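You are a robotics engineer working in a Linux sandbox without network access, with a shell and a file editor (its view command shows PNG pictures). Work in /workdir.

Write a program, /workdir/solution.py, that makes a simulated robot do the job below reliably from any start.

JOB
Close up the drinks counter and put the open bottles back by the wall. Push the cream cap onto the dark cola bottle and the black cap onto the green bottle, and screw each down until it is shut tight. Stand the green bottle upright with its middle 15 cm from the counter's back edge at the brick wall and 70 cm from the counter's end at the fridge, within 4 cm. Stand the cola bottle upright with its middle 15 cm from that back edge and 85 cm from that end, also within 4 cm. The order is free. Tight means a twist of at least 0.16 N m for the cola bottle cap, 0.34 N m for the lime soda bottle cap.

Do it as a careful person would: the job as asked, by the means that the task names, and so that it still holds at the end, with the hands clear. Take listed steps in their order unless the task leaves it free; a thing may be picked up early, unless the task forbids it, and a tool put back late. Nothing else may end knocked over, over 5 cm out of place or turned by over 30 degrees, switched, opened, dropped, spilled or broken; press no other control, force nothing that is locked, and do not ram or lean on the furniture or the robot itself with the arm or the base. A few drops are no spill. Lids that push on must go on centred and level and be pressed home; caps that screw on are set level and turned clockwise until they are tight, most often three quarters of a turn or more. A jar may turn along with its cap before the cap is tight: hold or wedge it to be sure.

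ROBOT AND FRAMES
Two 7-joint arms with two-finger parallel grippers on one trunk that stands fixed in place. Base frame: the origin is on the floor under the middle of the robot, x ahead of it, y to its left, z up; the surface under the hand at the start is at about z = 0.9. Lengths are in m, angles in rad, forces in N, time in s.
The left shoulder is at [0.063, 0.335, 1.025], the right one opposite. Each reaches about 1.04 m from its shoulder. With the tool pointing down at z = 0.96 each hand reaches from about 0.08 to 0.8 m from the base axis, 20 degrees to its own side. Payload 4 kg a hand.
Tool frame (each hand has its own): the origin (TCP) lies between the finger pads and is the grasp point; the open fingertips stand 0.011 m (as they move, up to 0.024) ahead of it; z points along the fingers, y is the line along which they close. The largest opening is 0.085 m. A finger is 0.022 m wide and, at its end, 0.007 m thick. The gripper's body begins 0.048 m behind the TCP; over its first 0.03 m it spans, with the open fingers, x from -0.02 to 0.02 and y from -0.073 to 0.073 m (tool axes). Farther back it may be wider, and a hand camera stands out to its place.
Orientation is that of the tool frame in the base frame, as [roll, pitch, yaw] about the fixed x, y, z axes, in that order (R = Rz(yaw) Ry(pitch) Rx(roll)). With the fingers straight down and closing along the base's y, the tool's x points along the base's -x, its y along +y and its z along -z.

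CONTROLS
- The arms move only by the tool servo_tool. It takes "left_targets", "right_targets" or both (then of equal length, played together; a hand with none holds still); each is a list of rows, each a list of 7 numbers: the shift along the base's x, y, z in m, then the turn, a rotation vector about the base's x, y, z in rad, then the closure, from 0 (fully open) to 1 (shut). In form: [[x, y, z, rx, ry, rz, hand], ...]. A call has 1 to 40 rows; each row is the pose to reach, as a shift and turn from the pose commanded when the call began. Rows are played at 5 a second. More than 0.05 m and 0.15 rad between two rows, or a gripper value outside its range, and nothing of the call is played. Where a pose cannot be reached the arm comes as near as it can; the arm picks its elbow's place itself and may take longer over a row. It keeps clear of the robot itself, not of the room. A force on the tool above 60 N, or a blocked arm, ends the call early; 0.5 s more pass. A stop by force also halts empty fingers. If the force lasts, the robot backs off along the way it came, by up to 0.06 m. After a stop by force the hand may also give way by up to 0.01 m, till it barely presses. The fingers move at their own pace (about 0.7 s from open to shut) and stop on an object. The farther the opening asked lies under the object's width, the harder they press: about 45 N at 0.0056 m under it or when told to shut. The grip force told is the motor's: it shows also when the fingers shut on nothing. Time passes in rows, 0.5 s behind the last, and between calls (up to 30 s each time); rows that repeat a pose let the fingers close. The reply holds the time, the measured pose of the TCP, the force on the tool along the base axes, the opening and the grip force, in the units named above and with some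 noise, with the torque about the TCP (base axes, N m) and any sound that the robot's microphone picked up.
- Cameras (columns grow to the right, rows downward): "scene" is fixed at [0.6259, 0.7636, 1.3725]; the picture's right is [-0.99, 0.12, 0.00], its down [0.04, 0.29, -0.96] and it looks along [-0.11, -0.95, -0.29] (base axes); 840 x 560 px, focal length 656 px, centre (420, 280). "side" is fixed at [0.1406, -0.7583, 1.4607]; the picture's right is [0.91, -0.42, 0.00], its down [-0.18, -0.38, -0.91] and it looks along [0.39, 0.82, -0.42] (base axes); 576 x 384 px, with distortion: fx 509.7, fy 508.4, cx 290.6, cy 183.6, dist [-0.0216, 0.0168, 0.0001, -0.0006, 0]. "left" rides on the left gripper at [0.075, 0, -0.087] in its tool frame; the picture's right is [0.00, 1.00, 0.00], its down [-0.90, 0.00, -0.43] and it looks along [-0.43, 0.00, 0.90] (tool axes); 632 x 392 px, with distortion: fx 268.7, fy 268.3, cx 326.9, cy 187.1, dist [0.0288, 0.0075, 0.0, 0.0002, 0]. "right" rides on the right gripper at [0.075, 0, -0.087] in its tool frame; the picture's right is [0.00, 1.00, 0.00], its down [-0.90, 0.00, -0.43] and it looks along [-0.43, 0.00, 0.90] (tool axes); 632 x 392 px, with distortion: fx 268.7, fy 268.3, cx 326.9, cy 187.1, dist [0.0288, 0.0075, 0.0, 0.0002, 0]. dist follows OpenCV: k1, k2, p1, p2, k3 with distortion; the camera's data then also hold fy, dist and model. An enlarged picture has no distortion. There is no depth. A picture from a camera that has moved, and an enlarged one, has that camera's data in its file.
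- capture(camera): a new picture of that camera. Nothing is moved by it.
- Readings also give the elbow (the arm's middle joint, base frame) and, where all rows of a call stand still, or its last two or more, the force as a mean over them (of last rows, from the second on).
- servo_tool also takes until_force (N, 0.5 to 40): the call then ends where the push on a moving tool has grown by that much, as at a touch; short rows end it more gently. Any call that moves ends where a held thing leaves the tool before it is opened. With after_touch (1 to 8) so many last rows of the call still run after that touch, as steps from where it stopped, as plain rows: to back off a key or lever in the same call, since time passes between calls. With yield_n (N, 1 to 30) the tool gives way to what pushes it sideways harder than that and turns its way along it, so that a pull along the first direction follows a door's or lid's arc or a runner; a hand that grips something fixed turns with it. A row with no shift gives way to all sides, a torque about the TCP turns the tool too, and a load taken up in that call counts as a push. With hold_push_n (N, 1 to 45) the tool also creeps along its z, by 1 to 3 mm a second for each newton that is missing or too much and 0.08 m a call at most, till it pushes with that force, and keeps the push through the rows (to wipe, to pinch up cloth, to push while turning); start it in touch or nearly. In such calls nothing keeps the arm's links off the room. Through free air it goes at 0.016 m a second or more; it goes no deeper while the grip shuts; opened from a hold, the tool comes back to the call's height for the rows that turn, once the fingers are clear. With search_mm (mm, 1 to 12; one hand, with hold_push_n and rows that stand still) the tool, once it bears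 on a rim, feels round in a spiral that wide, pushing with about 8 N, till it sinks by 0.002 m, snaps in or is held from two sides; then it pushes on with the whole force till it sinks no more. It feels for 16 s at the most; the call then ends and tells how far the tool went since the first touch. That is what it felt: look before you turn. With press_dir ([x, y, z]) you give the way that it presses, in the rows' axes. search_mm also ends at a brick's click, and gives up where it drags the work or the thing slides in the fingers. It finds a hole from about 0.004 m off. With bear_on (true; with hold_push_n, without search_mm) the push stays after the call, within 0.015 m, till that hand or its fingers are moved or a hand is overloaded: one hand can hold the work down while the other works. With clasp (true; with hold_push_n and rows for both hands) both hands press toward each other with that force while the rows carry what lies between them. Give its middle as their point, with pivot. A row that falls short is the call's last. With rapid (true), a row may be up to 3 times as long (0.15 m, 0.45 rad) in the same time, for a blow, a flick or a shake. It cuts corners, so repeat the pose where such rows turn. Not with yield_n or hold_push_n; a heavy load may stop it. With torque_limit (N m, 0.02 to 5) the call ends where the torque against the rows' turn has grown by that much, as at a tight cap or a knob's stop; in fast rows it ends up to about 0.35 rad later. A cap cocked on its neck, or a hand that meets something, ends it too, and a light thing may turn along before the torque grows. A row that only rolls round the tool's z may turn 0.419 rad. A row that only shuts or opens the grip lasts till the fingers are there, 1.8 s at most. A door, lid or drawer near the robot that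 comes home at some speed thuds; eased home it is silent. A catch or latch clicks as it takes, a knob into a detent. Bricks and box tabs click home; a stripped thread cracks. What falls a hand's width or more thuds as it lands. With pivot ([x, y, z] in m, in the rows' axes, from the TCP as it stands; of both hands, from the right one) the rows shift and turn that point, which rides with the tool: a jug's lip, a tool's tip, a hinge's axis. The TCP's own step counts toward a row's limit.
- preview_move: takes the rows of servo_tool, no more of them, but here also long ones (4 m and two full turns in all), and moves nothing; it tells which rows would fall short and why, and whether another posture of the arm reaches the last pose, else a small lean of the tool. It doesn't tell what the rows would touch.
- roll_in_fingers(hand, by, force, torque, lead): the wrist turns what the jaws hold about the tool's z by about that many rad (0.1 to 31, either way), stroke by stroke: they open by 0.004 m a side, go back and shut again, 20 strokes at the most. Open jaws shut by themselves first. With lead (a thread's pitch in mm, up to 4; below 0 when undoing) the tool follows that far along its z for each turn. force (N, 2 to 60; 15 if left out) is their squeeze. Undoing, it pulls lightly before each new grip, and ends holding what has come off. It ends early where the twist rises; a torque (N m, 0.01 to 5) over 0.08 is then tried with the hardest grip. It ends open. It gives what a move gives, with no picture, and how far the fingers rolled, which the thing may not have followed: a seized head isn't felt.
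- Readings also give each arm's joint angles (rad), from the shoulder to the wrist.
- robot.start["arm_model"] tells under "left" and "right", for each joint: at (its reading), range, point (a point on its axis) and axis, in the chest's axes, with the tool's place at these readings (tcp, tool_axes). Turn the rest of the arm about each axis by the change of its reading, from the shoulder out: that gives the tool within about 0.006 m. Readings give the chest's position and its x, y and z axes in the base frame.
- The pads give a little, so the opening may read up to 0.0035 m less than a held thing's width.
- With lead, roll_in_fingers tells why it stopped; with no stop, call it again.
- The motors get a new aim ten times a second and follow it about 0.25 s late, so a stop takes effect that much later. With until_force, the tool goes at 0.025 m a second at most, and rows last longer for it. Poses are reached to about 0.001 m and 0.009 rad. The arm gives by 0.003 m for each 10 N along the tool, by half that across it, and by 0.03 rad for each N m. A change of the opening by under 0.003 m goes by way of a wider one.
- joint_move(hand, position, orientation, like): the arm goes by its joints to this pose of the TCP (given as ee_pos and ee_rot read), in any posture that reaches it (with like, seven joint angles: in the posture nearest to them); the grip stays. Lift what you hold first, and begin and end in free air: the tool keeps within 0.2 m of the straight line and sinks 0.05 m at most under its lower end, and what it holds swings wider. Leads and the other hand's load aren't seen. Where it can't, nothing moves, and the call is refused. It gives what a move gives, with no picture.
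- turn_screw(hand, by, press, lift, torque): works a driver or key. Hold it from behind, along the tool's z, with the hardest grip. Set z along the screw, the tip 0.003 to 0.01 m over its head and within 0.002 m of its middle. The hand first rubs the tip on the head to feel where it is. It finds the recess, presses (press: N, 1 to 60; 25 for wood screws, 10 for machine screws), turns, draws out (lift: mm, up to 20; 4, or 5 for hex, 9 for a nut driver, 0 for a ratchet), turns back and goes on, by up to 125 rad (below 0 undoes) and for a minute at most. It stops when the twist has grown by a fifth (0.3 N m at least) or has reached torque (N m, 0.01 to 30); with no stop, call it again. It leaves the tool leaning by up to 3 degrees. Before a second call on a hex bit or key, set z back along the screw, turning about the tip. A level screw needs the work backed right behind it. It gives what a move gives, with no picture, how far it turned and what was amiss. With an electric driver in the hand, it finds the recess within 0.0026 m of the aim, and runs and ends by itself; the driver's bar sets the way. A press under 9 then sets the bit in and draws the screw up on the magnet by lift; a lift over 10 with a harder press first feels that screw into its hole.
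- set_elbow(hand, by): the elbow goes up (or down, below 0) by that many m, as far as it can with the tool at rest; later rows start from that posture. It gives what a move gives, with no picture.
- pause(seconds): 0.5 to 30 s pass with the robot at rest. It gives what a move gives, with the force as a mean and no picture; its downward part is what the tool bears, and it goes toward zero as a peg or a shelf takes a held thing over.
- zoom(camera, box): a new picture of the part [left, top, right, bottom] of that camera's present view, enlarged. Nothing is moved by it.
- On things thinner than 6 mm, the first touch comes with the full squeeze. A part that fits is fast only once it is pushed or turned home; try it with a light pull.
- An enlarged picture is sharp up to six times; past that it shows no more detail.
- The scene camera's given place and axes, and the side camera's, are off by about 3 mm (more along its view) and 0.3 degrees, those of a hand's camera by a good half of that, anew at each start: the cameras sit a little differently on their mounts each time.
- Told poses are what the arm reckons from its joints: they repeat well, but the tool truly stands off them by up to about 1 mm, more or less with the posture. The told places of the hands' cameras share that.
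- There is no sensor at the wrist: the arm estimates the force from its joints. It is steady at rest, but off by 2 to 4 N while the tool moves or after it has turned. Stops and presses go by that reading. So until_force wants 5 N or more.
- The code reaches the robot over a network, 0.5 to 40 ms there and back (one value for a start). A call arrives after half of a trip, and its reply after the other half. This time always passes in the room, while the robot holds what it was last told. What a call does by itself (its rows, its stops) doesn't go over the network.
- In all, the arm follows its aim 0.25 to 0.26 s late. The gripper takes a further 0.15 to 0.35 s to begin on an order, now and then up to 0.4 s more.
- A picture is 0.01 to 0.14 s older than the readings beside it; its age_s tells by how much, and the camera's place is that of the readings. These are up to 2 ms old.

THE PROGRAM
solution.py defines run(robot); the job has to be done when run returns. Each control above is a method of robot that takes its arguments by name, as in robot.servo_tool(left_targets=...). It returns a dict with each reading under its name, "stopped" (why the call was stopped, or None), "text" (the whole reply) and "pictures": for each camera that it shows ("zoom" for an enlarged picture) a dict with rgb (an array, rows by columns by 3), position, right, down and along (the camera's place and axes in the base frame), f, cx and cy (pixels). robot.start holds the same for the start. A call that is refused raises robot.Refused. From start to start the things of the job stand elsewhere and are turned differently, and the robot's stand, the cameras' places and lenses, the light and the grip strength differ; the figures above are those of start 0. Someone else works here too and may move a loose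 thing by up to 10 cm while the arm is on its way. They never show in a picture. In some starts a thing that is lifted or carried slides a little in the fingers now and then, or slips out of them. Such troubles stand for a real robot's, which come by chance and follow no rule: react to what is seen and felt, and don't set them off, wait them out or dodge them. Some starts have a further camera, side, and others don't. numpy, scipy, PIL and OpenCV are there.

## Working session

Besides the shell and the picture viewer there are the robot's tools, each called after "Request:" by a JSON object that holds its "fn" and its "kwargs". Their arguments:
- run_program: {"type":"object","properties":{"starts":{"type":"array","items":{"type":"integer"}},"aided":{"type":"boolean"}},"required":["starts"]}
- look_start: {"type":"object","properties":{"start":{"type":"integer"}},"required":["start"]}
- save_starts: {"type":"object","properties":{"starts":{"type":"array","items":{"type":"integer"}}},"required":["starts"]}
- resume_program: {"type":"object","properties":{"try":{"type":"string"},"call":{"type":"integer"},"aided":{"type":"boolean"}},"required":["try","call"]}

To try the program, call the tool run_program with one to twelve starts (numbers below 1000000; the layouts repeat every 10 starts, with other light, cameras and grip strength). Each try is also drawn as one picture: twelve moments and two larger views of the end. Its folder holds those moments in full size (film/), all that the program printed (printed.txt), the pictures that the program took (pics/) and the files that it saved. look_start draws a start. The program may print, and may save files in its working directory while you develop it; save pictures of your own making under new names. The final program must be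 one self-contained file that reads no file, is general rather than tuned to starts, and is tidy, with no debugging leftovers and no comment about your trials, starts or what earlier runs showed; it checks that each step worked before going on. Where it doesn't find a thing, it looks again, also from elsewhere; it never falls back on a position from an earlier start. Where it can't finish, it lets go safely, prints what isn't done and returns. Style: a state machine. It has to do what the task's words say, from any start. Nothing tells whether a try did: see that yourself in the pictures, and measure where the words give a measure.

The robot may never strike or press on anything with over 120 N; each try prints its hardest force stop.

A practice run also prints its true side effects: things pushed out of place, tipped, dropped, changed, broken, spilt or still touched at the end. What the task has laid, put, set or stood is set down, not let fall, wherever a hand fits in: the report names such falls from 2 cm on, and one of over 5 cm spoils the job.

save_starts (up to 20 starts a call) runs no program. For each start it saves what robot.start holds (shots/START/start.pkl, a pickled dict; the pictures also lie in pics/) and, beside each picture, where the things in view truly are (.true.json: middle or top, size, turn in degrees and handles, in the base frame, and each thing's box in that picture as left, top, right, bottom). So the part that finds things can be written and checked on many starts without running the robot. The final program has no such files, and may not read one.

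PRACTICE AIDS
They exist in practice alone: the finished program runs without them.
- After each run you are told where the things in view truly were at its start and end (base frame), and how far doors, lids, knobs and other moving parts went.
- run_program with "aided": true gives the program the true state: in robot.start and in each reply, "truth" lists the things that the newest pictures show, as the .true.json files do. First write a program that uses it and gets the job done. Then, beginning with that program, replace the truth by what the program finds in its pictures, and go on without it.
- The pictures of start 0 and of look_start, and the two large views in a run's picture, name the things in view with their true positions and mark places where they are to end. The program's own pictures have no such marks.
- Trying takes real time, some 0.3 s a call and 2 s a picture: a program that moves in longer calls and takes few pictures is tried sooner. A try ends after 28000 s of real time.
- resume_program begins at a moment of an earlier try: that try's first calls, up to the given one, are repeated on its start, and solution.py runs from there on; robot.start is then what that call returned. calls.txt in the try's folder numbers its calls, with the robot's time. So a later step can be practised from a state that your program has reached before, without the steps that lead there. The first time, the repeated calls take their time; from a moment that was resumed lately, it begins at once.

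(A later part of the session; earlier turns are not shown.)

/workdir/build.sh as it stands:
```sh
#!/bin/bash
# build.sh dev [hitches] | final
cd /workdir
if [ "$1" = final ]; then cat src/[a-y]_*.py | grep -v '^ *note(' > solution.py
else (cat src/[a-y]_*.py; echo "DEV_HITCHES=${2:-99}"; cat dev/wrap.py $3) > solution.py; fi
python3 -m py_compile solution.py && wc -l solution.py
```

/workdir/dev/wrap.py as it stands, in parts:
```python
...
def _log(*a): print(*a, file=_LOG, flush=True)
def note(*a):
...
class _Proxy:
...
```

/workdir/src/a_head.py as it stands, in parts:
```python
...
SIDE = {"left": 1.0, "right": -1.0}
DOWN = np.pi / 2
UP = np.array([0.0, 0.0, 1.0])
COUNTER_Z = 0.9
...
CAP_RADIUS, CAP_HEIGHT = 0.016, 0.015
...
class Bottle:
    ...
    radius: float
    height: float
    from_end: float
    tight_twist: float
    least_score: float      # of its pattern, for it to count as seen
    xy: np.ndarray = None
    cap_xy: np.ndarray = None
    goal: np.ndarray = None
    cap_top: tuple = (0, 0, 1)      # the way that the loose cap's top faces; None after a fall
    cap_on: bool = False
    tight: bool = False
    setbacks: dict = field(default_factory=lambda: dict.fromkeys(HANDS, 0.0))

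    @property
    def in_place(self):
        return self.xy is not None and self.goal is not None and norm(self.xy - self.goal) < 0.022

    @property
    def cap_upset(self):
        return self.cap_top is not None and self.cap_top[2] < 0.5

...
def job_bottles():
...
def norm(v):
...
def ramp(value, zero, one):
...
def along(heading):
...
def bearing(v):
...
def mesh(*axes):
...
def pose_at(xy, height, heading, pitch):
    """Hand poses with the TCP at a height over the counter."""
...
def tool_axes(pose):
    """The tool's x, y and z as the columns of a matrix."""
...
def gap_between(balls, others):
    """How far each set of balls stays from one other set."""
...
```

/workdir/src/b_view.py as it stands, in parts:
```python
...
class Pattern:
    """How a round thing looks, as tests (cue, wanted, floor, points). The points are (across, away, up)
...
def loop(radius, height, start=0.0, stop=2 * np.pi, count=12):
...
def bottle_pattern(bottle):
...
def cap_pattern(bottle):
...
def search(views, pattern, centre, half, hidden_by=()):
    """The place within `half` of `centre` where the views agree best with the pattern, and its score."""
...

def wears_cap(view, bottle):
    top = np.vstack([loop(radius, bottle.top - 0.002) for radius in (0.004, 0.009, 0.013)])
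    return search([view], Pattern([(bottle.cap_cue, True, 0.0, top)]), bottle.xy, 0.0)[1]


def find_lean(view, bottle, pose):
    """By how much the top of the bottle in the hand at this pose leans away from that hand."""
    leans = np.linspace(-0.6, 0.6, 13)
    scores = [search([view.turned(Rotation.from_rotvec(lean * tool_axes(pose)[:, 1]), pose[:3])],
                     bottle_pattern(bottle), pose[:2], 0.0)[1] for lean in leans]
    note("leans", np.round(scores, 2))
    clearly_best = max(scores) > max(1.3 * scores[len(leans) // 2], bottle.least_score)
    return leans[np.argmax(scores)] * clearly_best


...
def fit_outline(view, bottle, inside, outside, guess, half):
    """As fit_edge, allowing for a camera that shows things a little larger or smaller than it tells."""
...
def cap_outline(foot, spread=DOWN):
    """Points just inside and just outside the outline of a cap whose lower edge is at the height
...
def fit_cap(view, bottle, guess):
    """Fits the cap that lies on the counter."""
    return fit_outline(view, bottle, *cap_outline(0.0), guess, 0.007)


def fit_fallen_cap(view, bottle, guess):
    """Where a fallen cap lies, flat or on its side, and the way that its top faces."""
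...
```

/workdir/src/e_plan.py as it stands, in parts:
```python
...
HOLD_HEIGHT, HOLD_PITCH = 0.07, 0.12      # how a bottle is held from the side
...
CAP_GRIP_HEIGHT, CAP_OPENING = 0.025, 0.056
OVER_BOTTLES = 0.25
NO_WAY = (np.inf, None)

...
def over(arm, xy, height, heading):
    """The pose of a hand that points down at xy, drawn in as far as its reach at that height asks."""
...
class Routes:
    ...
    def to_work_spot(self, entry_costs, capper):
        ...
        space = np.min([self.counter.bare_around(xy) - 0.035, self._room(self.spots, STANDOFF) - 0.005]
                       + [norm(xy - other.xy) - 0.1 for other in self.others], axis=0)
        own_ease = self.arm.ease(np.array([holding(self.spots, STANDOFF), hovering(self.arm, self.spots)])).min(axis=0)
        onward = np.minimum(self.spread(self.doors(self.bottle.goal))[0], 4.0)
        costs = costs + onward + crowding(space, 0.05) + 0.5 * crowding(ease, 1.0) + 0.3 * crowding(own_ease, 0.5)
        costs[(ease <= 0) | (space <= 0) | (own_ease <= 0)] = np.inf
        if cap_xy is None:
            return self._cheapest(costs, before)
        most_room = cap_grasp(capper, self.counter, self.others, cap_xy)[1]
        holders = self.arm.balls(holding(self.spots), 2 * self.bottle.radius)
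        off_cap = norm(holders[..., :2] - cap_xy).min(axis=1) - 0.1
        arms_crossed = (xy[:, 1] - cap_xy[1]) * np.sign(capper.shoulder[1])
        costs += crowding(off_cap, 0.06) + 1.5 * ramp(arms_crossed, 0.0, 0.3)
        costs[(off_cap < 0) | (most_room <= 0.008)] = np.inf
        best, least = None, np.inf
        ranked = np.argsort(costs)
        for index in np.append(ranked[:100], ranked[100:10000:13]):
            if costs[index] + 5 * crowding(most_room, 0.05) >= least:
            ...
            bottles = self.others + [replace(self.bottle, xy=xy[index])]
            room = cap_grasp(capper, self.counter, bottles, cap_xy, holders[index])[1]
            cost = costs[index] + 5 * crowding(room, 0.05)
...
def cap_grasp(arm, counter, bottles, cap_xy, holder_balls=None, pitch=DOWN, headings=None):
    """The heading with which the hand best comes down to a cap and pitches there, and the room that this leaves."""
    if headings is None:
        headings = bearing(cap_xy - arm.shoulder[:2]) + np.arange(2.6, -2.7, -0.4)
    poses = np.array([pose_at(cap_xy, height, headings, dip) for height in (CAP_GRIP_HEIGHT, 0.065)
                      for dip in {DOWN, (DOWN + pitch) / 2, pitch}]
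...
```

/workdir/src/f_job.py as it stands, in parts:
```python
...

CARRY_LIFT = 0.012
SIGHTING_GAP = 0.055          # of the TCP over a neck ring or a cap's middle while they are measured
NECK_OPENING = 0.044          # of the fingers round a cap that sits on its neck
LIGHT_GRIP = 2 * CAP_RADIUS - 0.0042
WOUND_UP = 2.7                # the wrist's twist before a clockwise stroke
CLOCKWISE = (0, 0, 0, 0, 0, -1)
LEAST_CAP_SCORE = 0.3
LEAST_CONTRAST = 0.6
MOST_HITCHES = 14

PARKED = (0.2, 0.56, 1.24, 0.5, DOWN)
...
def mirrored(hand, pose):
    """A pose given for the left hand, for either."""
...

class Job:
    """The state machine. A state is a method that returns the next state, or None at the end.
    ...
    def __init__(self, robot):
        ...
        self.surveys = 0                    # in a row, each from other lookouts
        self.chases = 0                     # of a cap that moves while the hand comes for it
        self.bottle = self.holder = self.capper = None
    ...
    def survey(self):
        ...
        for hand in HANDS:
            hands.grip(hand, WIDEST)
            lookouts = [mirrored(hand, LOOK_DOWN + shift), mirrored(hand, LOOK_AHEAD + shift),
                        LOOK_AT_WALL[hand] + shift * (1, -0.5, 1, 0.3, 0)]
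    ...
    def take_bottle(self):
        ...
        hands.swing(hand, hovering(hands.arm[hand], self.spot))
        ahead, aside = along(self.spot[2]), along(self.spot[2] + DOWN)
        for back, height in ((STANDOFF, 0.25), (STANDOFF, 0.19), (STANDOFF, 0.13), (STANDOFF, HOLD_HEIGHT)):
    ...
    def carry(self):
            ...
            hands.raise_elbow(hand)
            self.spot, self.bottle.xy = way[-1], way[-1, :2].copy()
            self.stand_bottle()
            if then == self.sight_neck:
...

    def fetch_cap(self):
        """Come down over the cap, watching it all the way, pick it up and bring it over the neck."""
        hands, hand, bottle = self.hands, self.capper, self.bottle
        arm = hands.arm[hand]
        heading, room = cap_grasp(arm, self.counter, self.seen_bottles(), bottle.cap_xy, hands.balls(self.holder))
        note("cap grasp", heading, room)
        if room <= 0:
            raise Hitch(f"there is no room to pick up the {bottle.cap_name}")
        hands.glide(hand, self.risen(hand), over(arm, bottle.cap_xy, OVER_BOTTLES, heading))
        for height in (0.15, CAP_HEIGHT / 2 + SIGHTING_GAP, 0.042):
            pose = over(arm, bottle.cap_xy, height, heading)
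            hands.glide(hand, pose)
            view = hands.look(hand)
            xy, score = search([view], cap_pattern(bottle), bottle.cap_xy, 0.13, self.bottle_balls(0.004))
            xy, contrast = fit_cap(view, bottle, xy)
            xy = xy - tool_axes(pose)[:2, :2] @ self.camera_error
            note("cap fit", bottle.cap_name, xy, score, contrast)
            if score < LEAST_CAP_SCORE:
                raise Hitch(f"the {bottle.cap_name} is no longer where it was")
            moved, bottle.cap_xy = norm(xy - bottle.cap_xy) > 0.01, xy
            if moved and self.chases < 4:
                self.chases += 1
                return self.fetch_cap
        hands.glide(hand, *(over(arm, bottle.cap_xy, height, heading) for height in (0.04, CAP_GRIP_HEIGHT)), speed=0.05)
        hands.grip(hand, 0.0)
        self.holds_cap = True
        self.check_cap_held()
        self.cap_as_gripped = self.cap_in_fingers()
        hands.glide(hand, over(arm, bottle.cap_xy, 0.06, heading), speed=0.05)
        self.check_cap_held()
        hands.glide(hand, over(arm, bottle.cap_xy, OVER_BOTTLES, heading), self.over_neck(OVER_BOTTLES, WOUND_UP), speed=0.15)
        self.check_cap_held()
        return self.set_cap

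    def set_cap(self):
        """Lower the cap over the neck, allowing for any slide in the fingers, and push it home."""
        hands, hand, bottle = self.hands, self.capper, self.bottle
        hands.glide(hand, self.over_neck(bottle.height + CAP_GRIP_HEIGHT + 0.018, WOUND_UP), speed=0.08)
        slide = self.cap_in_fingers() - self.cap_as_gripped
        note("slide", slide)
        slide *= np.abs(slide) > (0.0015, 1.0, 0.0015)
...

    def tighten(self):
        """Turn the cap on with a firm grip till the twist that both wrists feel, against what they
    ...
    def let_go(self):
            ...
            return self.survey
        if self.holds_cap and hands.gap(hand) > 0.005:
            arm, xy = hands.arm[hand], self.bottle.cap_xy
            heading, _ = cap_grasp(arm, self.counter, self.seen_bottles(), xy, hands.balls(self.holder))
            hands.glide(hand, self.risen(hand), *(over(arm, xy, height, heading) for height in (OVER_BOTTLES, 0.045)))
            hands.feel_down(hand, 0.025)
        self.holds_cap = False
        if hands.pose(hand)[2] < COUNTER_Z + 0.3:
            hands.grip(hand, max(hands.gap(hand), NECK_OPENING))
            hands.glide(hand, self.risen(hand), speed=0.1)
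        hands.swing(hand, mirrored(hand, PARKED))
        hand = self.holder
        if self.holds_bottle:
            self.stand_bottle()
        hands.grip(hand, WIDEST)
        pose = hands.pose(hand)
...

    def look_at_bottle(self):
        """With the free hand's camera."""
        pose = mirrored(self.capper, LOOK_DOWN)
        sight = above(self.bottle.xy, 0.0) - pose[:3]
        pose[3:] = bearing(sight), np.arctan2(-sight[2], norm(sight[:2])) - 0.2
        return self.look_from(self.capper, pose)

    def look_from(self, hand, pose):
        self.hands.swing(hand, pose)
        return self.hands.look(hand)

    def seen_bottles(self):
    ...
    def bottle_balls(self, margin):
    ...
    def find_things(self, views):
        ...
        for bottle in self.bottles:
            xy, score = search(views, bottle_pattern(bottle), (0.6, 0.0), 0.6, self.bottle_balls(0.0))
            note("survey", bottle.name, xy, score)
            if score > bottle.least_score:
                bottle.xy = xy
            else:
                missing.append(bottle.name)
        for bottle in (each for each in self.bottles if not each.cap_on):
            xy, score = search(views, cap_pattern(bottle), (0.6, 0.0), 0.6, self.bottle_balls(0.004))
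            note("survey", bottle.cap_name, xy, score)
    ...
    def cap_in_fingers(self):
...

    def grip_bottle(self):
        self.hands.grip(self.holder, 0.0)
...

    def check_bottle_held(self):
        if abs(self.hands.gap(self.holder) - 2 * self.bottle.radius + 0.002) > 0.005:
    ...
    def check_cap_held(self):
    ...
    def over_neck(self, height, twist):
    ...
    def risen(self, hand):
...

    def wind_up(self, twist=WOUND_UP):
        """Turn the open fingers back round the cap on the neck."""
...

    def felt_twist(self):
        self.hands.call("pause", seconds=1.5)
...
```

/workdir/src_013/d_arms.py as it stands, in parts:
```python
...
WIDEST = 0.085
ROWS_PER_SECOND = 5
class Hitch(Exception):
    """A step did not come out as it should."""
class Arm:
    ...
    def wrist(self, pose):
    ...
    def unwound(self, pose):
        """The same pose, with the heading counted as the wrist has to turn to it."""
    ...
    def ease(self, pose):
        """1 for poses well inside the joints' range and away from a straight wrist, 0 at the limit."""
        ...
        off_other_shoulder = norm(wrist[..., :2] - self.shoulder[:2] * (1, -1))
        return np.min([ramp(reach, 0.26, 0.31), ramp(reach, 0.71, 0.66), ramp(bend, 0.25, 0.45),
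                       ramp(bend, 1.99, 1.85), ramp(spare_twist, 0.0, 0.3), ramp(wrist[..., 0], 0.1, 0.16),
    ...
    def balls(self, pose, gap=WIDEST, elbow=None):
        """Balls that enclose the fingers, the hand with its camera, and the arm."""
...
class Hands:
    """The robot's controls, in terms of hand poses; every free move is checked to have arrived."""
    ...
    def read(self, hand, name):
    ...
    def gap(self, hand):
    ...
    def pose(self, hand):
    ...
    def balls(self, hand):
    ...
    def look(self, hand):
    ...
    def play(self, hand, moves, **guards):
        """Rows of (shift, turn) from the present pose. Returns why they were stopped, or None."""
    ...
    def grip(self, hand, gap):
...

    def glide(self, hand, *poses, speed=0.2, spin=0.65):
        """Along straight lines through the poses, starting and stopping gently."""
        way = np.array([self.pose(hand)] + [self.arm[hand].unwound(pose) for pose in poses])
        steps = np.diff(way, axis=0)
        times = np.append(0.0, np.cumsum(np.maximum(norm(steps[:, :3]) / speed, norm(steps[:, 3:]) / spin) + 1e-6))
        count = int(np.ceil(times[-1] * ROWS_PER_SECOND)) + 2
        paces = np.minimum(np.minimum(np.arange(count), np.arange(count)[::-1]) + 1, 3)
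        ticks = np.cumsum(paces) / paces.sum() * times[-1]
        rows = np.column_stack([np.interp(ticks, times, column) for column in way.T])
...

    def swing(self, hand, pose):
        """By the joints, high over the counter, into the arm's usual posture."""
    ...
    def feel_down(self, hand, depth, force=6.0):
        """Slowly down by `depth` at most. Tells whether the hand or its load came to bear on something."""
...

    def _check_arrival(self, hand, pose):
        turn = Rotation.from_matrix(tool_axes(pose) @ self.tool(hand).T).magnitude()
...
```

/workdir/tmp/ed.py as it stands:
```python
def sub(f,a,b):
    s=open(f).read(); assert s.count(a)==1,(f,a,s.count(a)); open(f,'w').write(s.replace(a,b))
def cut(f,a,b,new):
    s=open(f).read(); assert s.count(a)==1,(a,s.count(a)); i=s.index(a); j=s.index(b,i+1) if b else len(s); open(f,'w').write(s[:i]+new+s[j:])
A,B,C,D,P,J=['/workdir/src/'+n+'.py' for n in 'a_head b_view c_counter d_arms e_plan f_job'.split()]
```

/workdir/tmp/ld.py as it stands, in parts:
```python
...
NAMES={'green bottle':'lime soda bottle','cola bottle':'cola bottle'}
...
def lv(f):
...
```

```bash
cd /workdir && grep -v " T " runs/028*/log.txt | tail -22 | cut -c1-270
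```

```text
23 t=224.2 look_at_bottle/look_from/swing L [0.4499, 0.2205, 1.2402] F[-0.8, 0.2, 0.7] M[-0.07, 0.11, 0.01] gap 0.0441 0.1N el [-0.12  0.4   1.4 ]
24 t=None look_at_bottle/look_from/look
      view 7
      # leans [0.14 0.15 0.17 0.25 0.33 0.27 0.25 0.18 0.12 0.09 0.08 0.07 0.06]
      # lean -0.2
25 t=225.5 press/grip R [0.914, 0.1064, 0.9776] F[-1.7, 0.7, -2.8] M[0.15, 0.15, -0.2] gap 0.0558 23.8N el [ 0.43 -0.2   1.17]
26 t=229.0 press R [0.9266, 0.1181, 0.9737] F[-2.5, -2.1, 7.0] M[-0.13, 0.57, 0.08] gap 0.0554 23.3N el [ 0.44 -0.2   1.15]
27 t=230.0 press/grip R [0.9271, 0.1184, 0.9737] F[-1.8, -1.7, 6.9] M[-0.21, 0.27, -0.01] gap 0.0554 38.3N el [ 0.44 -0.2   1.15]
28 t=230.7 look_at_bottle/look_from/swing L [0.4498, 0.2201, 1.2402] F[-0.4, -0.1, 0.7] M[-0.07, 0.12, 0.04] gap 0.0441 0.1N el [-0.12  0.4   1.4 ]
29 t=None look_at_bottle/look_from/look
      view 8
      # leans [0.07 0.08 0.13 0.16 0.23 0.31 0.36 0.36 0.27 0.2  0.15 0.11 0.08]
      # lean 0.0
==== LEAN 0.0
30 t=234.1 grip R [0.9272, 0.1173, 0.9723] F[-0.8, 0.7, 1.3] M[-0.17, 0.2, -0.06] gap 0.0698 0.0N el [ 0.44 -0.2   1.15]
31 t=None look
      view 9
32 t=235.3 go/glide R [0.9278, 0.1163, 0.9642] F[-1.3, 0.0, 0.6] M[-0.2, -0.03, 0.05] gap 0.0698 0.1N el [ 0.44 -0.2   1.14]
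33 t=236.7 go/glide R [0.928, 0.1162, 0.9757] F[-1.5, 0.6, -0.4] M[0.05, -0.16, -0.16] gap 0.0698 0.1N el [ 0.44 -0.2   1.15]
34 t=238.9 grip R [0.928, 0.1162, 0.9756] F[-2.2, 1.7, 0.5] M[-0.14, 0.16, -0.04] gap 0.0558 39.0N el [ 0.44 -0.2   1.15]
35 t=240.2 go/glide R [0.9285, 0.116, 0.977] F[-0.4, 0.7, -4.0] M[0.03, -0.08, -0.05] gap 0.0558 38.8N el [ 0.44 -0.2   1.15]
36 t=241.6 go/glide R [0.927, 0.1154, 0.9764] F[-0.4, 0.9, -2.0] M[-0.18, 0.18, 0.07] gap 0.0558 38.4N el [ 0.44 -0.2   1.15]
```

```bash
cd /workdir && cat > dev/x.py <<'E'
def run(robot):
    robot = _Proxy(robot); H = Hands(robot); h = 'right'; H.closure[h] = 1 - 0.07 / WIDEST
    def show(tag): _log('>>', tag, H.pose(h), H.reading['right_joint angles'], [l for l in H.reading['text'].split('\n') if 'joints allow' in l])
    show('start'); p = H.pose(h); p[4] = 0.12
    for z in (0.975, 0.975, 0.988, 0.988):
        p[2] = z
        try: H.glide(h, p, speed=0.05)
        except Hitch: pass
        show(z)
    for dz in (0.0, 0.01, 0.0, -0.01):
        H.play(h, np.outer([0.5, 1, 1], (0, 0, dz, 0, 0, 0))); show(dz)
    _log('>>', H.arm[h].hand, H.arm[h].upper_arm, H.arm[h].forearm, norm(H.arm[h].wrist(p) - H.arm[h].shoulder))
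E
./build.sh dev 6 dev/x.py
```

```text
1435 solution.py
```

Request:
{"fn": "resume_program", "kwargs": {"try": "028_start19", "call": 113}}

```text
start 19: the program ran to its end; ended at 244 s after 8 calls; force stops 0; side effects: none; picture: runs/030_start19/film.png
truly, at the start (base frame, m): cola bottle middle [0.518, 0.062, 0.987], turned -165.0 degrees; lime soda bottle middle [0.635, 0.037, 0.998], turned 14.0 degrees; counter top [0.61, 0.187, 0.9], turned -90.0 degrees; lime soda bottle cap middle [0.41, -0.195, 0.907], turned -90.0 degrees; cola bottle cap middle [0.41, 0.165, 0.907], turned -90.0 degrees; stirrer tub lid middle [0.579, -0.261, 0.904], turned -90.0 degrees
truly, at the end (base frame, m): cola bottle middle [0.928, 0.116, 0.987], turned -122.0 degrees; lime soda bottle middle [0.635, 0.037, 0.998], turned 14.0 degrees; counter top [0.61, 0.187, 0.9], turned -90.0 degrees; cola bottle cap middle [0.928, 0.116, 1.071], turned 32.0 degrees; coffee jar middle [0.8, 0.385, 0.981], turned -90.0 degrees; coffee jar lid middle [0.8, 0.385, 1.053], turned -90.0 degrees; mug middle [0.65, 0.4, 0.947], turned -110.0 degrees; kettle base plug middle [1.038, 0.5, 1.1], turned -90.0 degrees; water bottle middle [0.939, -0.309, 1.003], turned -85.0 degrees; paper cup middle [0.55, 0.53, 0.956], turned -90.0 degrees; water bottle cap middle [0.939, -0.309, 1.104], turned -85.0 degrees; kettle base cord middle [0.995, 0.551, 0.939]
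truly, parts that move: top wide unit drawer slides from 0 (shut) to 685 (open) mm: 0 at the start, 0 to 0 on the way, 0 at the end
```

```bash
cd /workdir && tail -8 runs/028*/calls.txt; grep ">>" runs/030*/log.txt | cut -c1-400
```

```text
111 230.7 s capture
112 234.1 s servo_tool
113 234.2 s capture
114 235.3 s servo_tool
115 236.7 s servo_tool
116 238.9 s servo_tool
117 240.2 s servo_tool
118 241.6 s servo_tool
>> start [0.9274 0.1173 0.9724 0.7505 0.1188] [0.349, 1.278, -0.01, 0.747, 0.922, -0.503, -0.794] []
>> 0.975 [0.9271 0.1178 0.9648 0.7505 0.1278] [0.349, 1.286, -0.012, 0.744, 0.927, -0.499, -0.798] ["right joints allow a turn about the tool's z of: [6.283, -5.585]"]
>> 0.975 [0.9273 0.1173 0.9747 0.7525 0.1188] [0.349, 1.272, -0.012, 0.749, 0.929, -0.499, -0.799] ["right joints allow a turn about the tool's z of: [6.283, -5.585]"]
>> 0.988 [0.9275 0.1173 0.9882 0.7505 0.1188] [0.347, 1.253, -0.016, 0.749, 0.958, -0.487, -0.833] ["right joints allow a turn about the tool's z of: [6.283, -5.585]"]
>> 0.988 [0.9275 0.1173 0.9882 0.7505 0.1188] [0.347, 1.253, -0.014, 0.749, 0.958, -0.487, -0.833] ["right joints allow a turn about the tool's z of: [6.283, -5.585]"]
>> 0.0 [0.9275 0.1173 0.9883 0.7505 0.1188] [0.347, 1.253, -0.016, 0.749, 0.958, -0.487, -0.833] ["right joints allow a turn about the tool's z of: [6.283, -5.585]"]
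>> 0.01 [0.9275 0.117  0.9981 0.7505 0.1188] [0.347, 1.239, -0.016, 0.747, 0.981, -0.478, -0.857] ["right joints allow a turn about the tool's z of: [6.283, -5.585]"]
>> 0.0 [0.9275 0.117  0.9976 0.7505 0.1188] [0.347, 1.239, -0.016, 0.747, 0.981, -0.48, -0.857] ["right joints allow a turn about the tool's z of: [6.283, -5.585]"]
>> -0.01 [0.9274 0.1172 0.9875 0.7505 0.1188] [0.347, 1.255, -0.017, 0.749, 0.958, -0.487, -0.831] ["right joints allow a turn about the tool's z of: [6.283, -5.585]"]
>> 0.30950072697814446 0.4208030536961442 0.31438621152970436 0.6843263745852048
```

```bash
cd /workdir && cat > tmp/t23.py <<'E'
exec(open('/workdir/tmp/ld.py').read())
import itertools
R={}
for d in sorted(glob.glob('runs/013_*')):
    fs=sorted(glob.glob(d+'/v*.pkl'))
    for k,g in itertools.groupby(fs,lambda f:f.split('/')[-1][5:-4]):
        if k not in('survey','sight_neck'): continue
        vs=[lv(f) for f in g]; T=vs[-1].p['truth']
        for b in job_bottles():
            n=NAMES[b.name]; b.xy=np.array(T[n]['centre'][:2]); on=T[n+' cap']['centre'][2]>1
            if k=='sight_neck' and norm(vs[0].position[:2]-b.xy)>0.09: continue
            top=np.vstack([loop(r,b.top-0.002) for r in (0.004,0.009,0.013)])
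            s=search(vs if k=='survey' else vs[:1],Pattern([(b.cap_cue,True,0.0,top)]),b.xy,0.0)[1]
            R.setdefault((k,b.cap_cue,on),[]).append(round(float(s),2))
for k in sorted(R): print(k,sorted(R[k]))
E
python3 tmp/t23.py
```

```text
('sight_neck', 'black', False) [0.04, 0.06, 0.06, 0.07, 0.09, 0.11, 0.12, 0.29, 0.34, 0.42]
('sight_neck', 'black', True) [0.91]
('sight_neck', 'cream', False) [0.0, 0.27, 0.28, 0.29, 0.3, 0.3, 0.3, 0.31, 0.31, 0.32, 0.33, 0.35]
('survey', 'black', False) [0.02, 0.02, 0.03, 0.03, 0.03, 0.04, 0.06, 0.07, 0.07, 0.07, 0.09, 0.09, 0.09, 0.11, 0.29]
('survey', 'black', True) [0.82, 0.83, 0.83, 0.88, 0.89, 0.91, 0.92, 0.92, 0.92, 0.93, 0.93, 0.93, 0.93, 0.93, 0.95, 0.95, 0.95, 0.95, 0.95, 0.95]
('survey', 'cream', False) [0.2, 0.2, 0.2, 0.21, 0.22, 0.22, 0.23, 0.23, 0.24, 0.24, 0.25, 0.27, 0.27, 0.29, 0.3, 0.3, 0.33, 0.36, 0.36]
('survey', 'cream', True) [0.85, 0.85, 0.86, 0.86, 0.86, 0.87, 0.9, 0.9, 0.9, 0.91, 0.92, 0.93, 0.93, 0.93, 0.93, 0.94]
```

```bash
cd /workdir && python3 - <<'E'
exec(open('/workdir/tmp/ed.py').read())
sub(B,'def wears_cap(view, bottle):','def wears_cap(views, bottle):')
sub(B,'search([view], Pattern([(bottle.cap_cue, True, 0.0, top)]), bottle.xy, 0.0)[1]','search(views, Pattern([(bottle.cap_cue, True, 0.0, top)]), bottle.xy, 0.0)[1] > 0.6')
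sub(B,'max(1.3 * scores[len(leans) // 2], bottle.least_score)','max(1.25 * scores[len(leans) // 2], bottle.least_score)')
sub(D,'ramp(reach, 0.71, 0.66)','ramp(reach, 0.7, 0.65)')
cut(D,'    def glide(','    def swing(','''    def glide(self, hand, *poses, speed=0.2, spin=0.65):
        """Along straight lines through the poses, starting and stopping gently."""
        self._follow(hand, poses, speed, spin)
        if norm(self.read(hand, "ee_pos") - poses[-1][:3]) > 0.004:
            self._follow(hand, poses[-1:], 0.05, spin)
        self._check_arrival(hand, poses[-1])

''')
sub(D,'    def _check_arrival(','''    def _follow(self, hand, poses, speed, spin):
        way = np.array([self.pose(hand)] + [self.arm[hand].unwound(pose) for pose in poses])
        steps = np.diff(way, axis=0)
        times = np.append(0.0, np.cumsum(np.maximum(norm(steps[:, :3]) / speed, norm(steps[:, 3:]) / spin) + 1e-6))
        count = int(np.ceil(times[-1] * ROWS_PER_SECOND)) + 2
        paces = np.minimum(np.minimum(np.arange(count), np.arange(count)[::-1]) + 1, 3)
        ticks = np.cumsum(paces) / paces.sum() * times[-1]
        rows = np.column_stack([np.interp(ticks, times, column) for column in way.T])
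        position, tool = way[0, :3], self.tool(hand)
        while len(rows):
            turns = Rotation.from_matrix(tool_axes(rows[:40]) @ tool.T).as_rotvec()
            count = int(np.cumprod(norm(turns) < 2.9).sum())
            stopped = self.play(hand, np.hstack([rows[:count, :3] - position, turns[:count]]))
            if stopped:
                raise Hitch(f"the {hand} hand was stopped: {stopped}")
            position, tool, rows = rows[count - 1, :3], tool_axes(rows[count - 1]), rows[count:]

    def _check_arrival(''')
sub(P,'OVER_BOTTLES = 0.25\n','LEANT_BACK, LEANT_AHEAD = 2.16, 0.6       # pitches a quarter turn apart, to tip a cap\nOVER_BOTTLES = 0.25\n')
sub(P,'''        most_room = cap_grasp(capper, self.counter, self.others, cap_xy)[1]''','''        pitch = LEANT_AHEAD if self.bottle.cap_upset else DOWN
        most_room = cap_grasp(capper, self.counter, self.others, cap_xy, pitch=pitch)[1]''')
sub(P,'cap_xy, holders[index])[1]','cap_xy, holders[index], pitch)[1]')
sub(P,'''        headings = bearing(cap_xy - arm.shoulder[:2]) + np.arange(2.6, -2.7, -0.4)
''','''        headings = bearing(cap_xy - arm.shoulder[:2]) + np.arange(2.6, -2.7, -0.4)
''')
sub(J,'ahead, aside = along(self.spot[2]), along(self.spot[2] + DOWN)','ahead = along(self.spot[2])')
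cut(J,'    def fetch_cap(','    def tighten(','''    def fetch_cap(self):
        """Come down over the cap, watching it all the way, pick it up and bring it over the neck."""
        hands, hand, bottle = self.hands, self.capper, self.bottle
        arm, heading = hands.arm[hand], self.cap_heading()
        hands.glide(hand, self.risen(hand), over(arm, bottle.cap_xy, OVER_BOTTLES, heading))
        for height in (0.15, CAP_HEIGHT / 2 + SIGHTING_GAP, 0.042):
            pose = over(arm, bottle.cap_xy, height, heading)
            hands.glide(hand, pose)
            view = hands.look(hand)
            xy, score = search([view], cap_pattern(bottle), bottle.cap_xy, 0.13, self.bottle_balls(0.004))
            if score < LEAST_CAP_SCORE:
                raise Hitch(f"the {bottle.cap_name} is no longer where it was")
            if bottle.cap_fell and height < 0.15:
                xy, bottle.cap_top = fit_fallen_cap(view, bottle, xy)
                note("fallen", bottle.cap_name, xy, bottle.cap_top)
                bottle.cap_fell = bottle.cap_upset
            if not bottle.cap_fell:
                xy = fit_cap(view, bottle, xy)
            xy = xy - tool_axes(pose)[:2, :2] @ self.camera_error
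            note("cap fit", bottle.cap_name, xy, score)
            moved, bottle.cap_xy = norm(xy - bottle.cap_xy) > 0.01, xy
            if moved and self.another_go():
                return self.fetch_cap
            if bottle.cap_upset and height < 0.15:
                return self.tip_cap
        hands.glide(hand, *(over(arm, xy, height, heading) for height in (0.04, CAP_GRIP_HEIGHT)), speed=0.05)
        self.grip_cap()
        self.cap_as_gripped = self.cap_in_fingers()
        hands.glide(hand, over(arm, xy, 0.06, heading), speed=0.05)
        self.check_cap_held()
        hands.glide(hand, over(arm, xy, OVER_BOTTLES, heading), self.over_neck(OVER_BOTTLES, WOUND_UP), speed=0.15)
        self.check_cap_held()
        return self.set_cap

    def tip_cap(self):
        """Tip a fallen cap from its top onto its side, or from its side onto its open end."""
        hands, hand, bottle = self.hands, self.capper, self.bottle
        if not self.another_go():
            raise Hitch(f"the {bottle.cap_name} does not come to lie on its open end")
        if bottle.cap_top[2] < -0.5:
            pitch, pick = LEANT_BACK, self.cap_heading(LEANT_BACK)
            xy = bottle.cap_xy + 0.007 * along(pick)
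        else:
            to_top = bearing(bottle.cap_top)
            pitch, pick, xy = DOWN, self.cap_heading(DOWN, ([to_top], [to_top + np.pi])), bottle.cap_xy
        put = self.cap_heading(LEANT_AHEAD)
        ways_down = [[over(hands.arm[hand], xy, OVER_BOTTLES, heading), pose_at(xy, 0.065, heading, DOWN),
                      pose_at(xy, 0.06, heading, dip)] for heading, dip in ((pick, pitch), (put, LEANT_AHEAD))]
        hands.glide(hand, self.risen(hand), *ways_down[0])
        hands.glide(hand, pose_at(xy, 0.027, pick, pitch), speed=0.05)
        self.grip_cap()
        hands.glide(hand, *ways_down[0][::-1], *ways_down[1], pose_at(xy, 0.035, put, LEANT_AHEAD), speed=0.12)
        hands.feel_down(hand, 0.016)
        self.release_cap(CAP_OPENING)
        hands.glide(hand, *ways_down[1][::-1], speed=0.12)
        return self.fetch_cap

    def set_cap(self):
        """Lower the cap over the neck, allowing for any slide in the fingers, push it on and let it settle level."""
        hands, hand, bottle = self.hands, self.capper, self.bottle
        hands.glide(hand, self.over_neck(bottle.height + CAP_GRIP_HEIGHT + 0.018, WOUND_UP), speed=0.08)
        slide = self.cap_in_fingers() - self.cap_as_gripped
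        note("slide", slide)
        slide *= np.abs(slide) > (0.0015, 1.0, 0.0025)
        on_rim = bottle.height + CAP_GRIP_HEIGHT - slide[2]
        pose = self.over_neck(on_rim + 0.006, WOUND_UP)
        pose[:2] -= tool_axes(pose)[:2, 0] * slide[0]
        hands.glide(hand, pose, speed=0.05)
        touched = hands.feel_down(hand, 0.03)
        note("sunk", COUNTER_Z + on_rim - hands.pose(hand)[2], touched)
        for width in (4, 9):
            self.check_cap_held()
            if touched and hands.pose(hand)[2] > COUNTER_Z + on_rim - 0.006:
                hands.play(hand, np.zeros((10, 6)), hold_push_n=8, search_mm=width)
                note("searched", COUNTER_Z + on_rim - hands.pose(hand)[2], touched)
        if not touched or hands.pose(hand)[2] > COUNTER_Z + on_rim - 0.004:
            raise Hitch(f"the {bottle.cap_name} did not go over the neck")
        self.release_cap(2 * CAP_RADIUS + 0.005)
        bottle.cap_on, bottle.cap_xy = True, None
        return self.run_down

    def run_down(self):
        """Start the thread under a push, then screw the cap down with a light grip that slips once it binds."""
        hands, hand = self.hands, self.capper
        hands.grip(hand, NECK_OPENING)
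        self.wind_up(WOUND_UP)
        self.turn_cap(0.0, 1.0, 10, 8, torque_limit=0.6)
        hands.grip(hand, NECK_OPENING)
        self.wind_up(WOUND_UP)
        self.turn_cap(LIGHT_GRIP, 4.2, 40, 5)
        hands.grip(hand, NECK_OPENING)
        return self.tighten

''')
sub(J,'''            hands.grip(hand, 0.0)
            self.check_cap_held()
            self.turn_cap(1.4, 40, hold_push_n=6, torque_limit=bottle.tight_twist + 0.3)
            self.turn_cap(0.08, 4)
''','''            self.turn_cap(0.0, 1.4, 40, 5, torque_limit=bottle.tight_twist + 0.3)
            hands.play(hand, clockwise(0.08, 4))
''')
cut(J,'''        if self.holds_cap and hands.gap(hand) > 0.005:''','''        hands.grip(hand, WIDEST)
        pose = hands.pose(hand)''','''        if self.holds_cap and hands.gap(hand) > 0.005:
            way_down = [over(hands.arm[hand], self.bottle.cap_xy, height, self.cap_heading())
                        for height in (OVER_BOTTLES, 0.05)]
            hands.glide(hand, self.risen(hand), *way_down)
            hands.feel_down(hand, 0.03)
        self.holds_cap = False
        if hands.pose(hand)[2] < COUNTER_Z + 0.3:
            hands.grip(hand, max(hands.gap(hand), NECK_OPENING))
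            hands.glide(hand, self.risen(hand), speed=0.1)
        if self.holds_bottle:
            self.stand_bottle()
        hands.swing(hand, mirrored(hand, PARKED))
        hand = self.holder
''')
sub(J,'''            xy, score = search(views, bottle_pattern(bottle), (0.6, 0.0), 0.6, self.bottle_balls(0.0))
''','''            patterns = [bottle_pattern(replace(bottle, cap_on=cap_on)) for cap_on in {bottle.tight, True}]
            xy, score = max((search(views, pattern, *ALL_OVER, self.bottle_balls(0.0)) for pattern in patterns),
                            key=lambda found: found[1])
''')
sub(J,'''                bottle.xy = xy
            else:
                missing.append(bottle.name)''','''                bottle.xy = xy
                bottle.cap_on = bottle.tight or wears_cap(views, bottle)
            else:
                missing.append(bottle.name)''')
sub(J,'cap_pattern(bottle), (0.6, 0.0), 0.6,','cap_pattern(bottle), *ALL_OVER,')
cut(J,'    def look_at_bottle(','    def look_from(','''    def look_at_bottle(self):
        """With the free hand's camera, from as near as that hand comes with ease."""
        hands, arm = self.hands, self.hands.arm[self.capper]
        spots = mesh(np.arange(0.4, 0.66, 0.05), SIDE[self.capper] * np.arange(0.15, 0.36, 0.05)).reshape(-1, 2)
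        sights = self.bottle.xy - spots
        poses = pose_at(spots, 0.34, bearing(sights), np.arctan2(0.34, norm(sights)) - 0.2)
        room = gap_between(arm.balls(poses), hands.balls(self.holder))
        merit = np.minimum(arm.ease(poses), ramp(room, 0.0, 0.1)) - np.abs(norm(sights) - 0.25)
        return self.look_from(self.capper, poses[merit.argmax()])

''')
cut(J,'    def grip_bottle(','    def check_bottle_held(','''    def another_go(self):
        self.goes += 1
        return self.goes <= MOST_GOES

    def cap_heading(self, pitch=DOWN, choices=(None,)):
        """The heading for the hand at the loose cap, from the first of these choices that leaves room."""
        for headings in choices:
            heading, room = cap_grasp(self.hands.arm[self.capper], self.counter, self.seen_bottles(),
                                      self.bottle.cap_xy, self.hands.balls(self.holder), pitch, headings)
            note("cap grasp", pitch, heading, room)
            if room > 0:
                return heading
        raise Hitch(f"there is no room for the hand at the {self.bottle.cap_name}")

    def grip_cap(self):
        """Whatever becomes of the cap from here on, it may not lie the same way up afterwards."""
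        self.hands.grip(self.capper, 0.0)
        self.holds_cap = self.bottle.cap_fell = True
        self.check_cap_held()

    def release_cap(self, gap):
        self.check_cap_held()
        self.hands.grip(self.capper, gap)
        self.holds_cap = False

    def grip_bottle(self):
        self.hands.grip(self.holder, 0.0)
        self.holds_bottle, self.goes = True, 0
        self.check_bottle_held()

    def stand_bottle(self):
        """Lower the bottle till the counter bears it and loosen the fingers. One that has turned in the
        fingers is first pressed on its foot and rolled upright about the foot's edge."""
        hands, hand = self.hands, self.holder
        hands.feel_down(hand, CARRY_LIFT + 0.012)
        self.holds_bottle, self.bottle.xy = False, hands.pose(hand)[:2]
        for _ in range(2):
            lean = find_lean(self.look_at_bottle(), self.bottle, hands.pose(hand))
            if abs(lean) < 0.15:
                break
            hands.grip(hand, hands.gap(hand) - 0.0042)
            shifts = np.outer(-0.08 * lean * ramp(np.arange(15), 3, 14), along(hands.pose(hand)[3]))
            hands.play(hand, shifts @ np.eye(2, 6), hold_push_n=12, press_dir=[0, 0, -1])
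            hands.grip(hand, 0.0)
        hands.grip(hand, 2 * self.bottle.radius + 0.008)
        self.spot = hands.pose(hand)[[0, 1, 3]]
        self.bottle.xy = self.spot[:2].copy()

''')
sub(J,'''            self.spot, self.bottle.xy = way[-1], way[-1, :2].copy()
''','')
cut(J,'    def wind_up(','    def felt_twist(','''    def wind_up(self, twist):
        """Turn the open fingers back round the cap on the neck."""
        self.hands.glide(self.capper, self.over_neck(self.bottle.top + 0.004, twist), speed=0.05)

    def turn_cap(self, gap, angle, rows, push, **guards):
        """Grip the cap on the neck and turn it clockwise under a push."""
        hands, hand = self.hands, self.capper
        idle_force = hands.read(hand, "ft_force")[2]
        hands.grip(hand, gap)
        self.check_cap_held()
        hands.play(hand, clockwise(angle, rows), hold_push_n=float(np.clip(push + idle_force, 1, 12)), **guards)

''')
sub(J,'CLOCKWISE = (0, 0, 0, 0, 0, -1)\n','ALL_OVER = (0.6, 0.0), 0.6      # the middle and half width of the square that is searched\n')
sub(J,'MOST_HITCHES = 14\n','MOST_GOES = 8\nMOST_HITCHES = 14\n')
sub(J,'CARRY_LIFT = 0.012','CARRY_LIFT = 0.016')
sub(J,'''        self.chases = 0                     # of a cap that moves while the hand comes for it''','''        self.goes = 0                       # at a cap that has moved or lies wrongly''')
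sub(J,'''class Job:''','''def clockwise(angle, rows):
    return np.outer(np.linspace(0, angle, rows + 1)[1:], (0, 0, 0, 0, 0, -1))


class Job:''')
sub(B,'''    return fit_outline(view, bottle, *cap_outline(0.0), guess, 0.007)''','''    return fit_outline(view, bottle, *cap_outline(0.0), guess, 0.007)[0]''')
sub(A,'''    cap_top: tuple = (0, 0, 1)      # the way that the loose cap's top faces; None after a fall
''','''    cap_top: np.ndarray = field(default_factory=UP.copy)    # the way that the loose cap's top faces
    cap_fell: bool = False
''')
sub(A,'self.cap_top is not None and self.cap_top[2] < 0.5','self.cap_top[2] < 0.5')
for f in (A,J): s=open(f).read().replace('cap_fell','cap_handled'); open(f,'w').write(s)
E
./build.sh dev 6; sed -n '/def let_go/,/# ---- looking/p' src/f_job.py
```

```text
1506 solution.py
    def let_go(self):
        """Set down whatever the hands hold and draw them clear."""
        hands, hand = self.hands, self.capper
        if self.bottle is None:
            return self.survey
        if self.holds_cap and hands.gap(hand) > 0.005:
            way_down = [over(hands.arm[hand], self.bottle.cap_xy, height, self.cap_heading())
                        for height in (OVER_BOTTLES, 0.05)]
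            hands.glide(hand, self.risen(hand), *way_down)
            hands.feel_down(hand, 0.03)
        self.holds_cap = False
        if hands.pose(hand)[2] < COUNTER_Z + 0.3:
            hands.grip(hand, max(hands.gap(hand), NECK_OPENING))
            hands.glide(hand, self.risen(hand), speed=0.1)
        if self.holds_bottle:
            self.stand_bottle()
        hands.swing(hand, mirrored(hand, PARKED))
        hand = self.holder
        hands.grip(hand, WIDEST)
        pose = hands.pose(hand)
        if pose[2] < COUNTER_Z + 0.28:
            ahead = np.clip((self.spot[:2] - pose[:2]) @ along(pose[3]), 0.0, STANDOFF)
            spot = np.append(pose[:2] + ahead * along(pose[3]), pose[3])
            hands.glide(hand, holding(spot, STANDOFF, pose[2] - COUNTER_Z), speed=0.08)
            hands.glide(hand, hovering(hands.arm[hand], spot))
        hands.swing(hand, mirrored(hand, READY))
        self.bottle = None
        return self.survey

    # ---- looking
```

```bash
cd /workdir && python3 - <<'E'
exec(open('/workdir/tmp/ed.py').read())
cut(J,'''        self.holds_bottle, self.bottle.xy = False, hands.pose(hand)[:2]''','    def check_bottle_held(','''        self.holds_bottle = False
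        for goes_left in (2, 1, 0):
            pose = hands.pose(hand)
            self.spot, self.bottle.xy = pose[[0, 1, 3]], pose[:2]
            lean = goes_left and find_lean(self.look_at_bottle(), self.bottle, pose)
            if abs(lean) < 0.15:
                break
            hands.grip(hand, hands.gap(hand) - HALF_SQUEEZE)
            shifts = np.outer(-HOLD_HEIGHT * lean * ramp(np.arange(15), 3, 14), along(pose[3]))
            hands.play(hand, shifts @ np.eye(2, 6), hold_push_n=12, press_dir=[0, 0, -1])
        hands.grip(hand, 2 * self.bottle.radius + 0.008)

''')
sub(J,'LIGHT_GRIP = 2 * CAP_RADIUS - 0.0042\n','HALF_SQUEEZE = 0.0042         # so far under a thing\'s width the fingers press with part of their force\n')
sub(J,'self.turn_cap(LIGHT_GRIP,','self.turn_cap(2 * CAP_RADIUS - HALF_SQUEEZE,')
sub(B,'np.linspace(-0.6, 0.6, 13)','np.linspace(-0.5, 0.5, 11)')
E
./build.sh dev 6
```

```text
1505 solution.py
```

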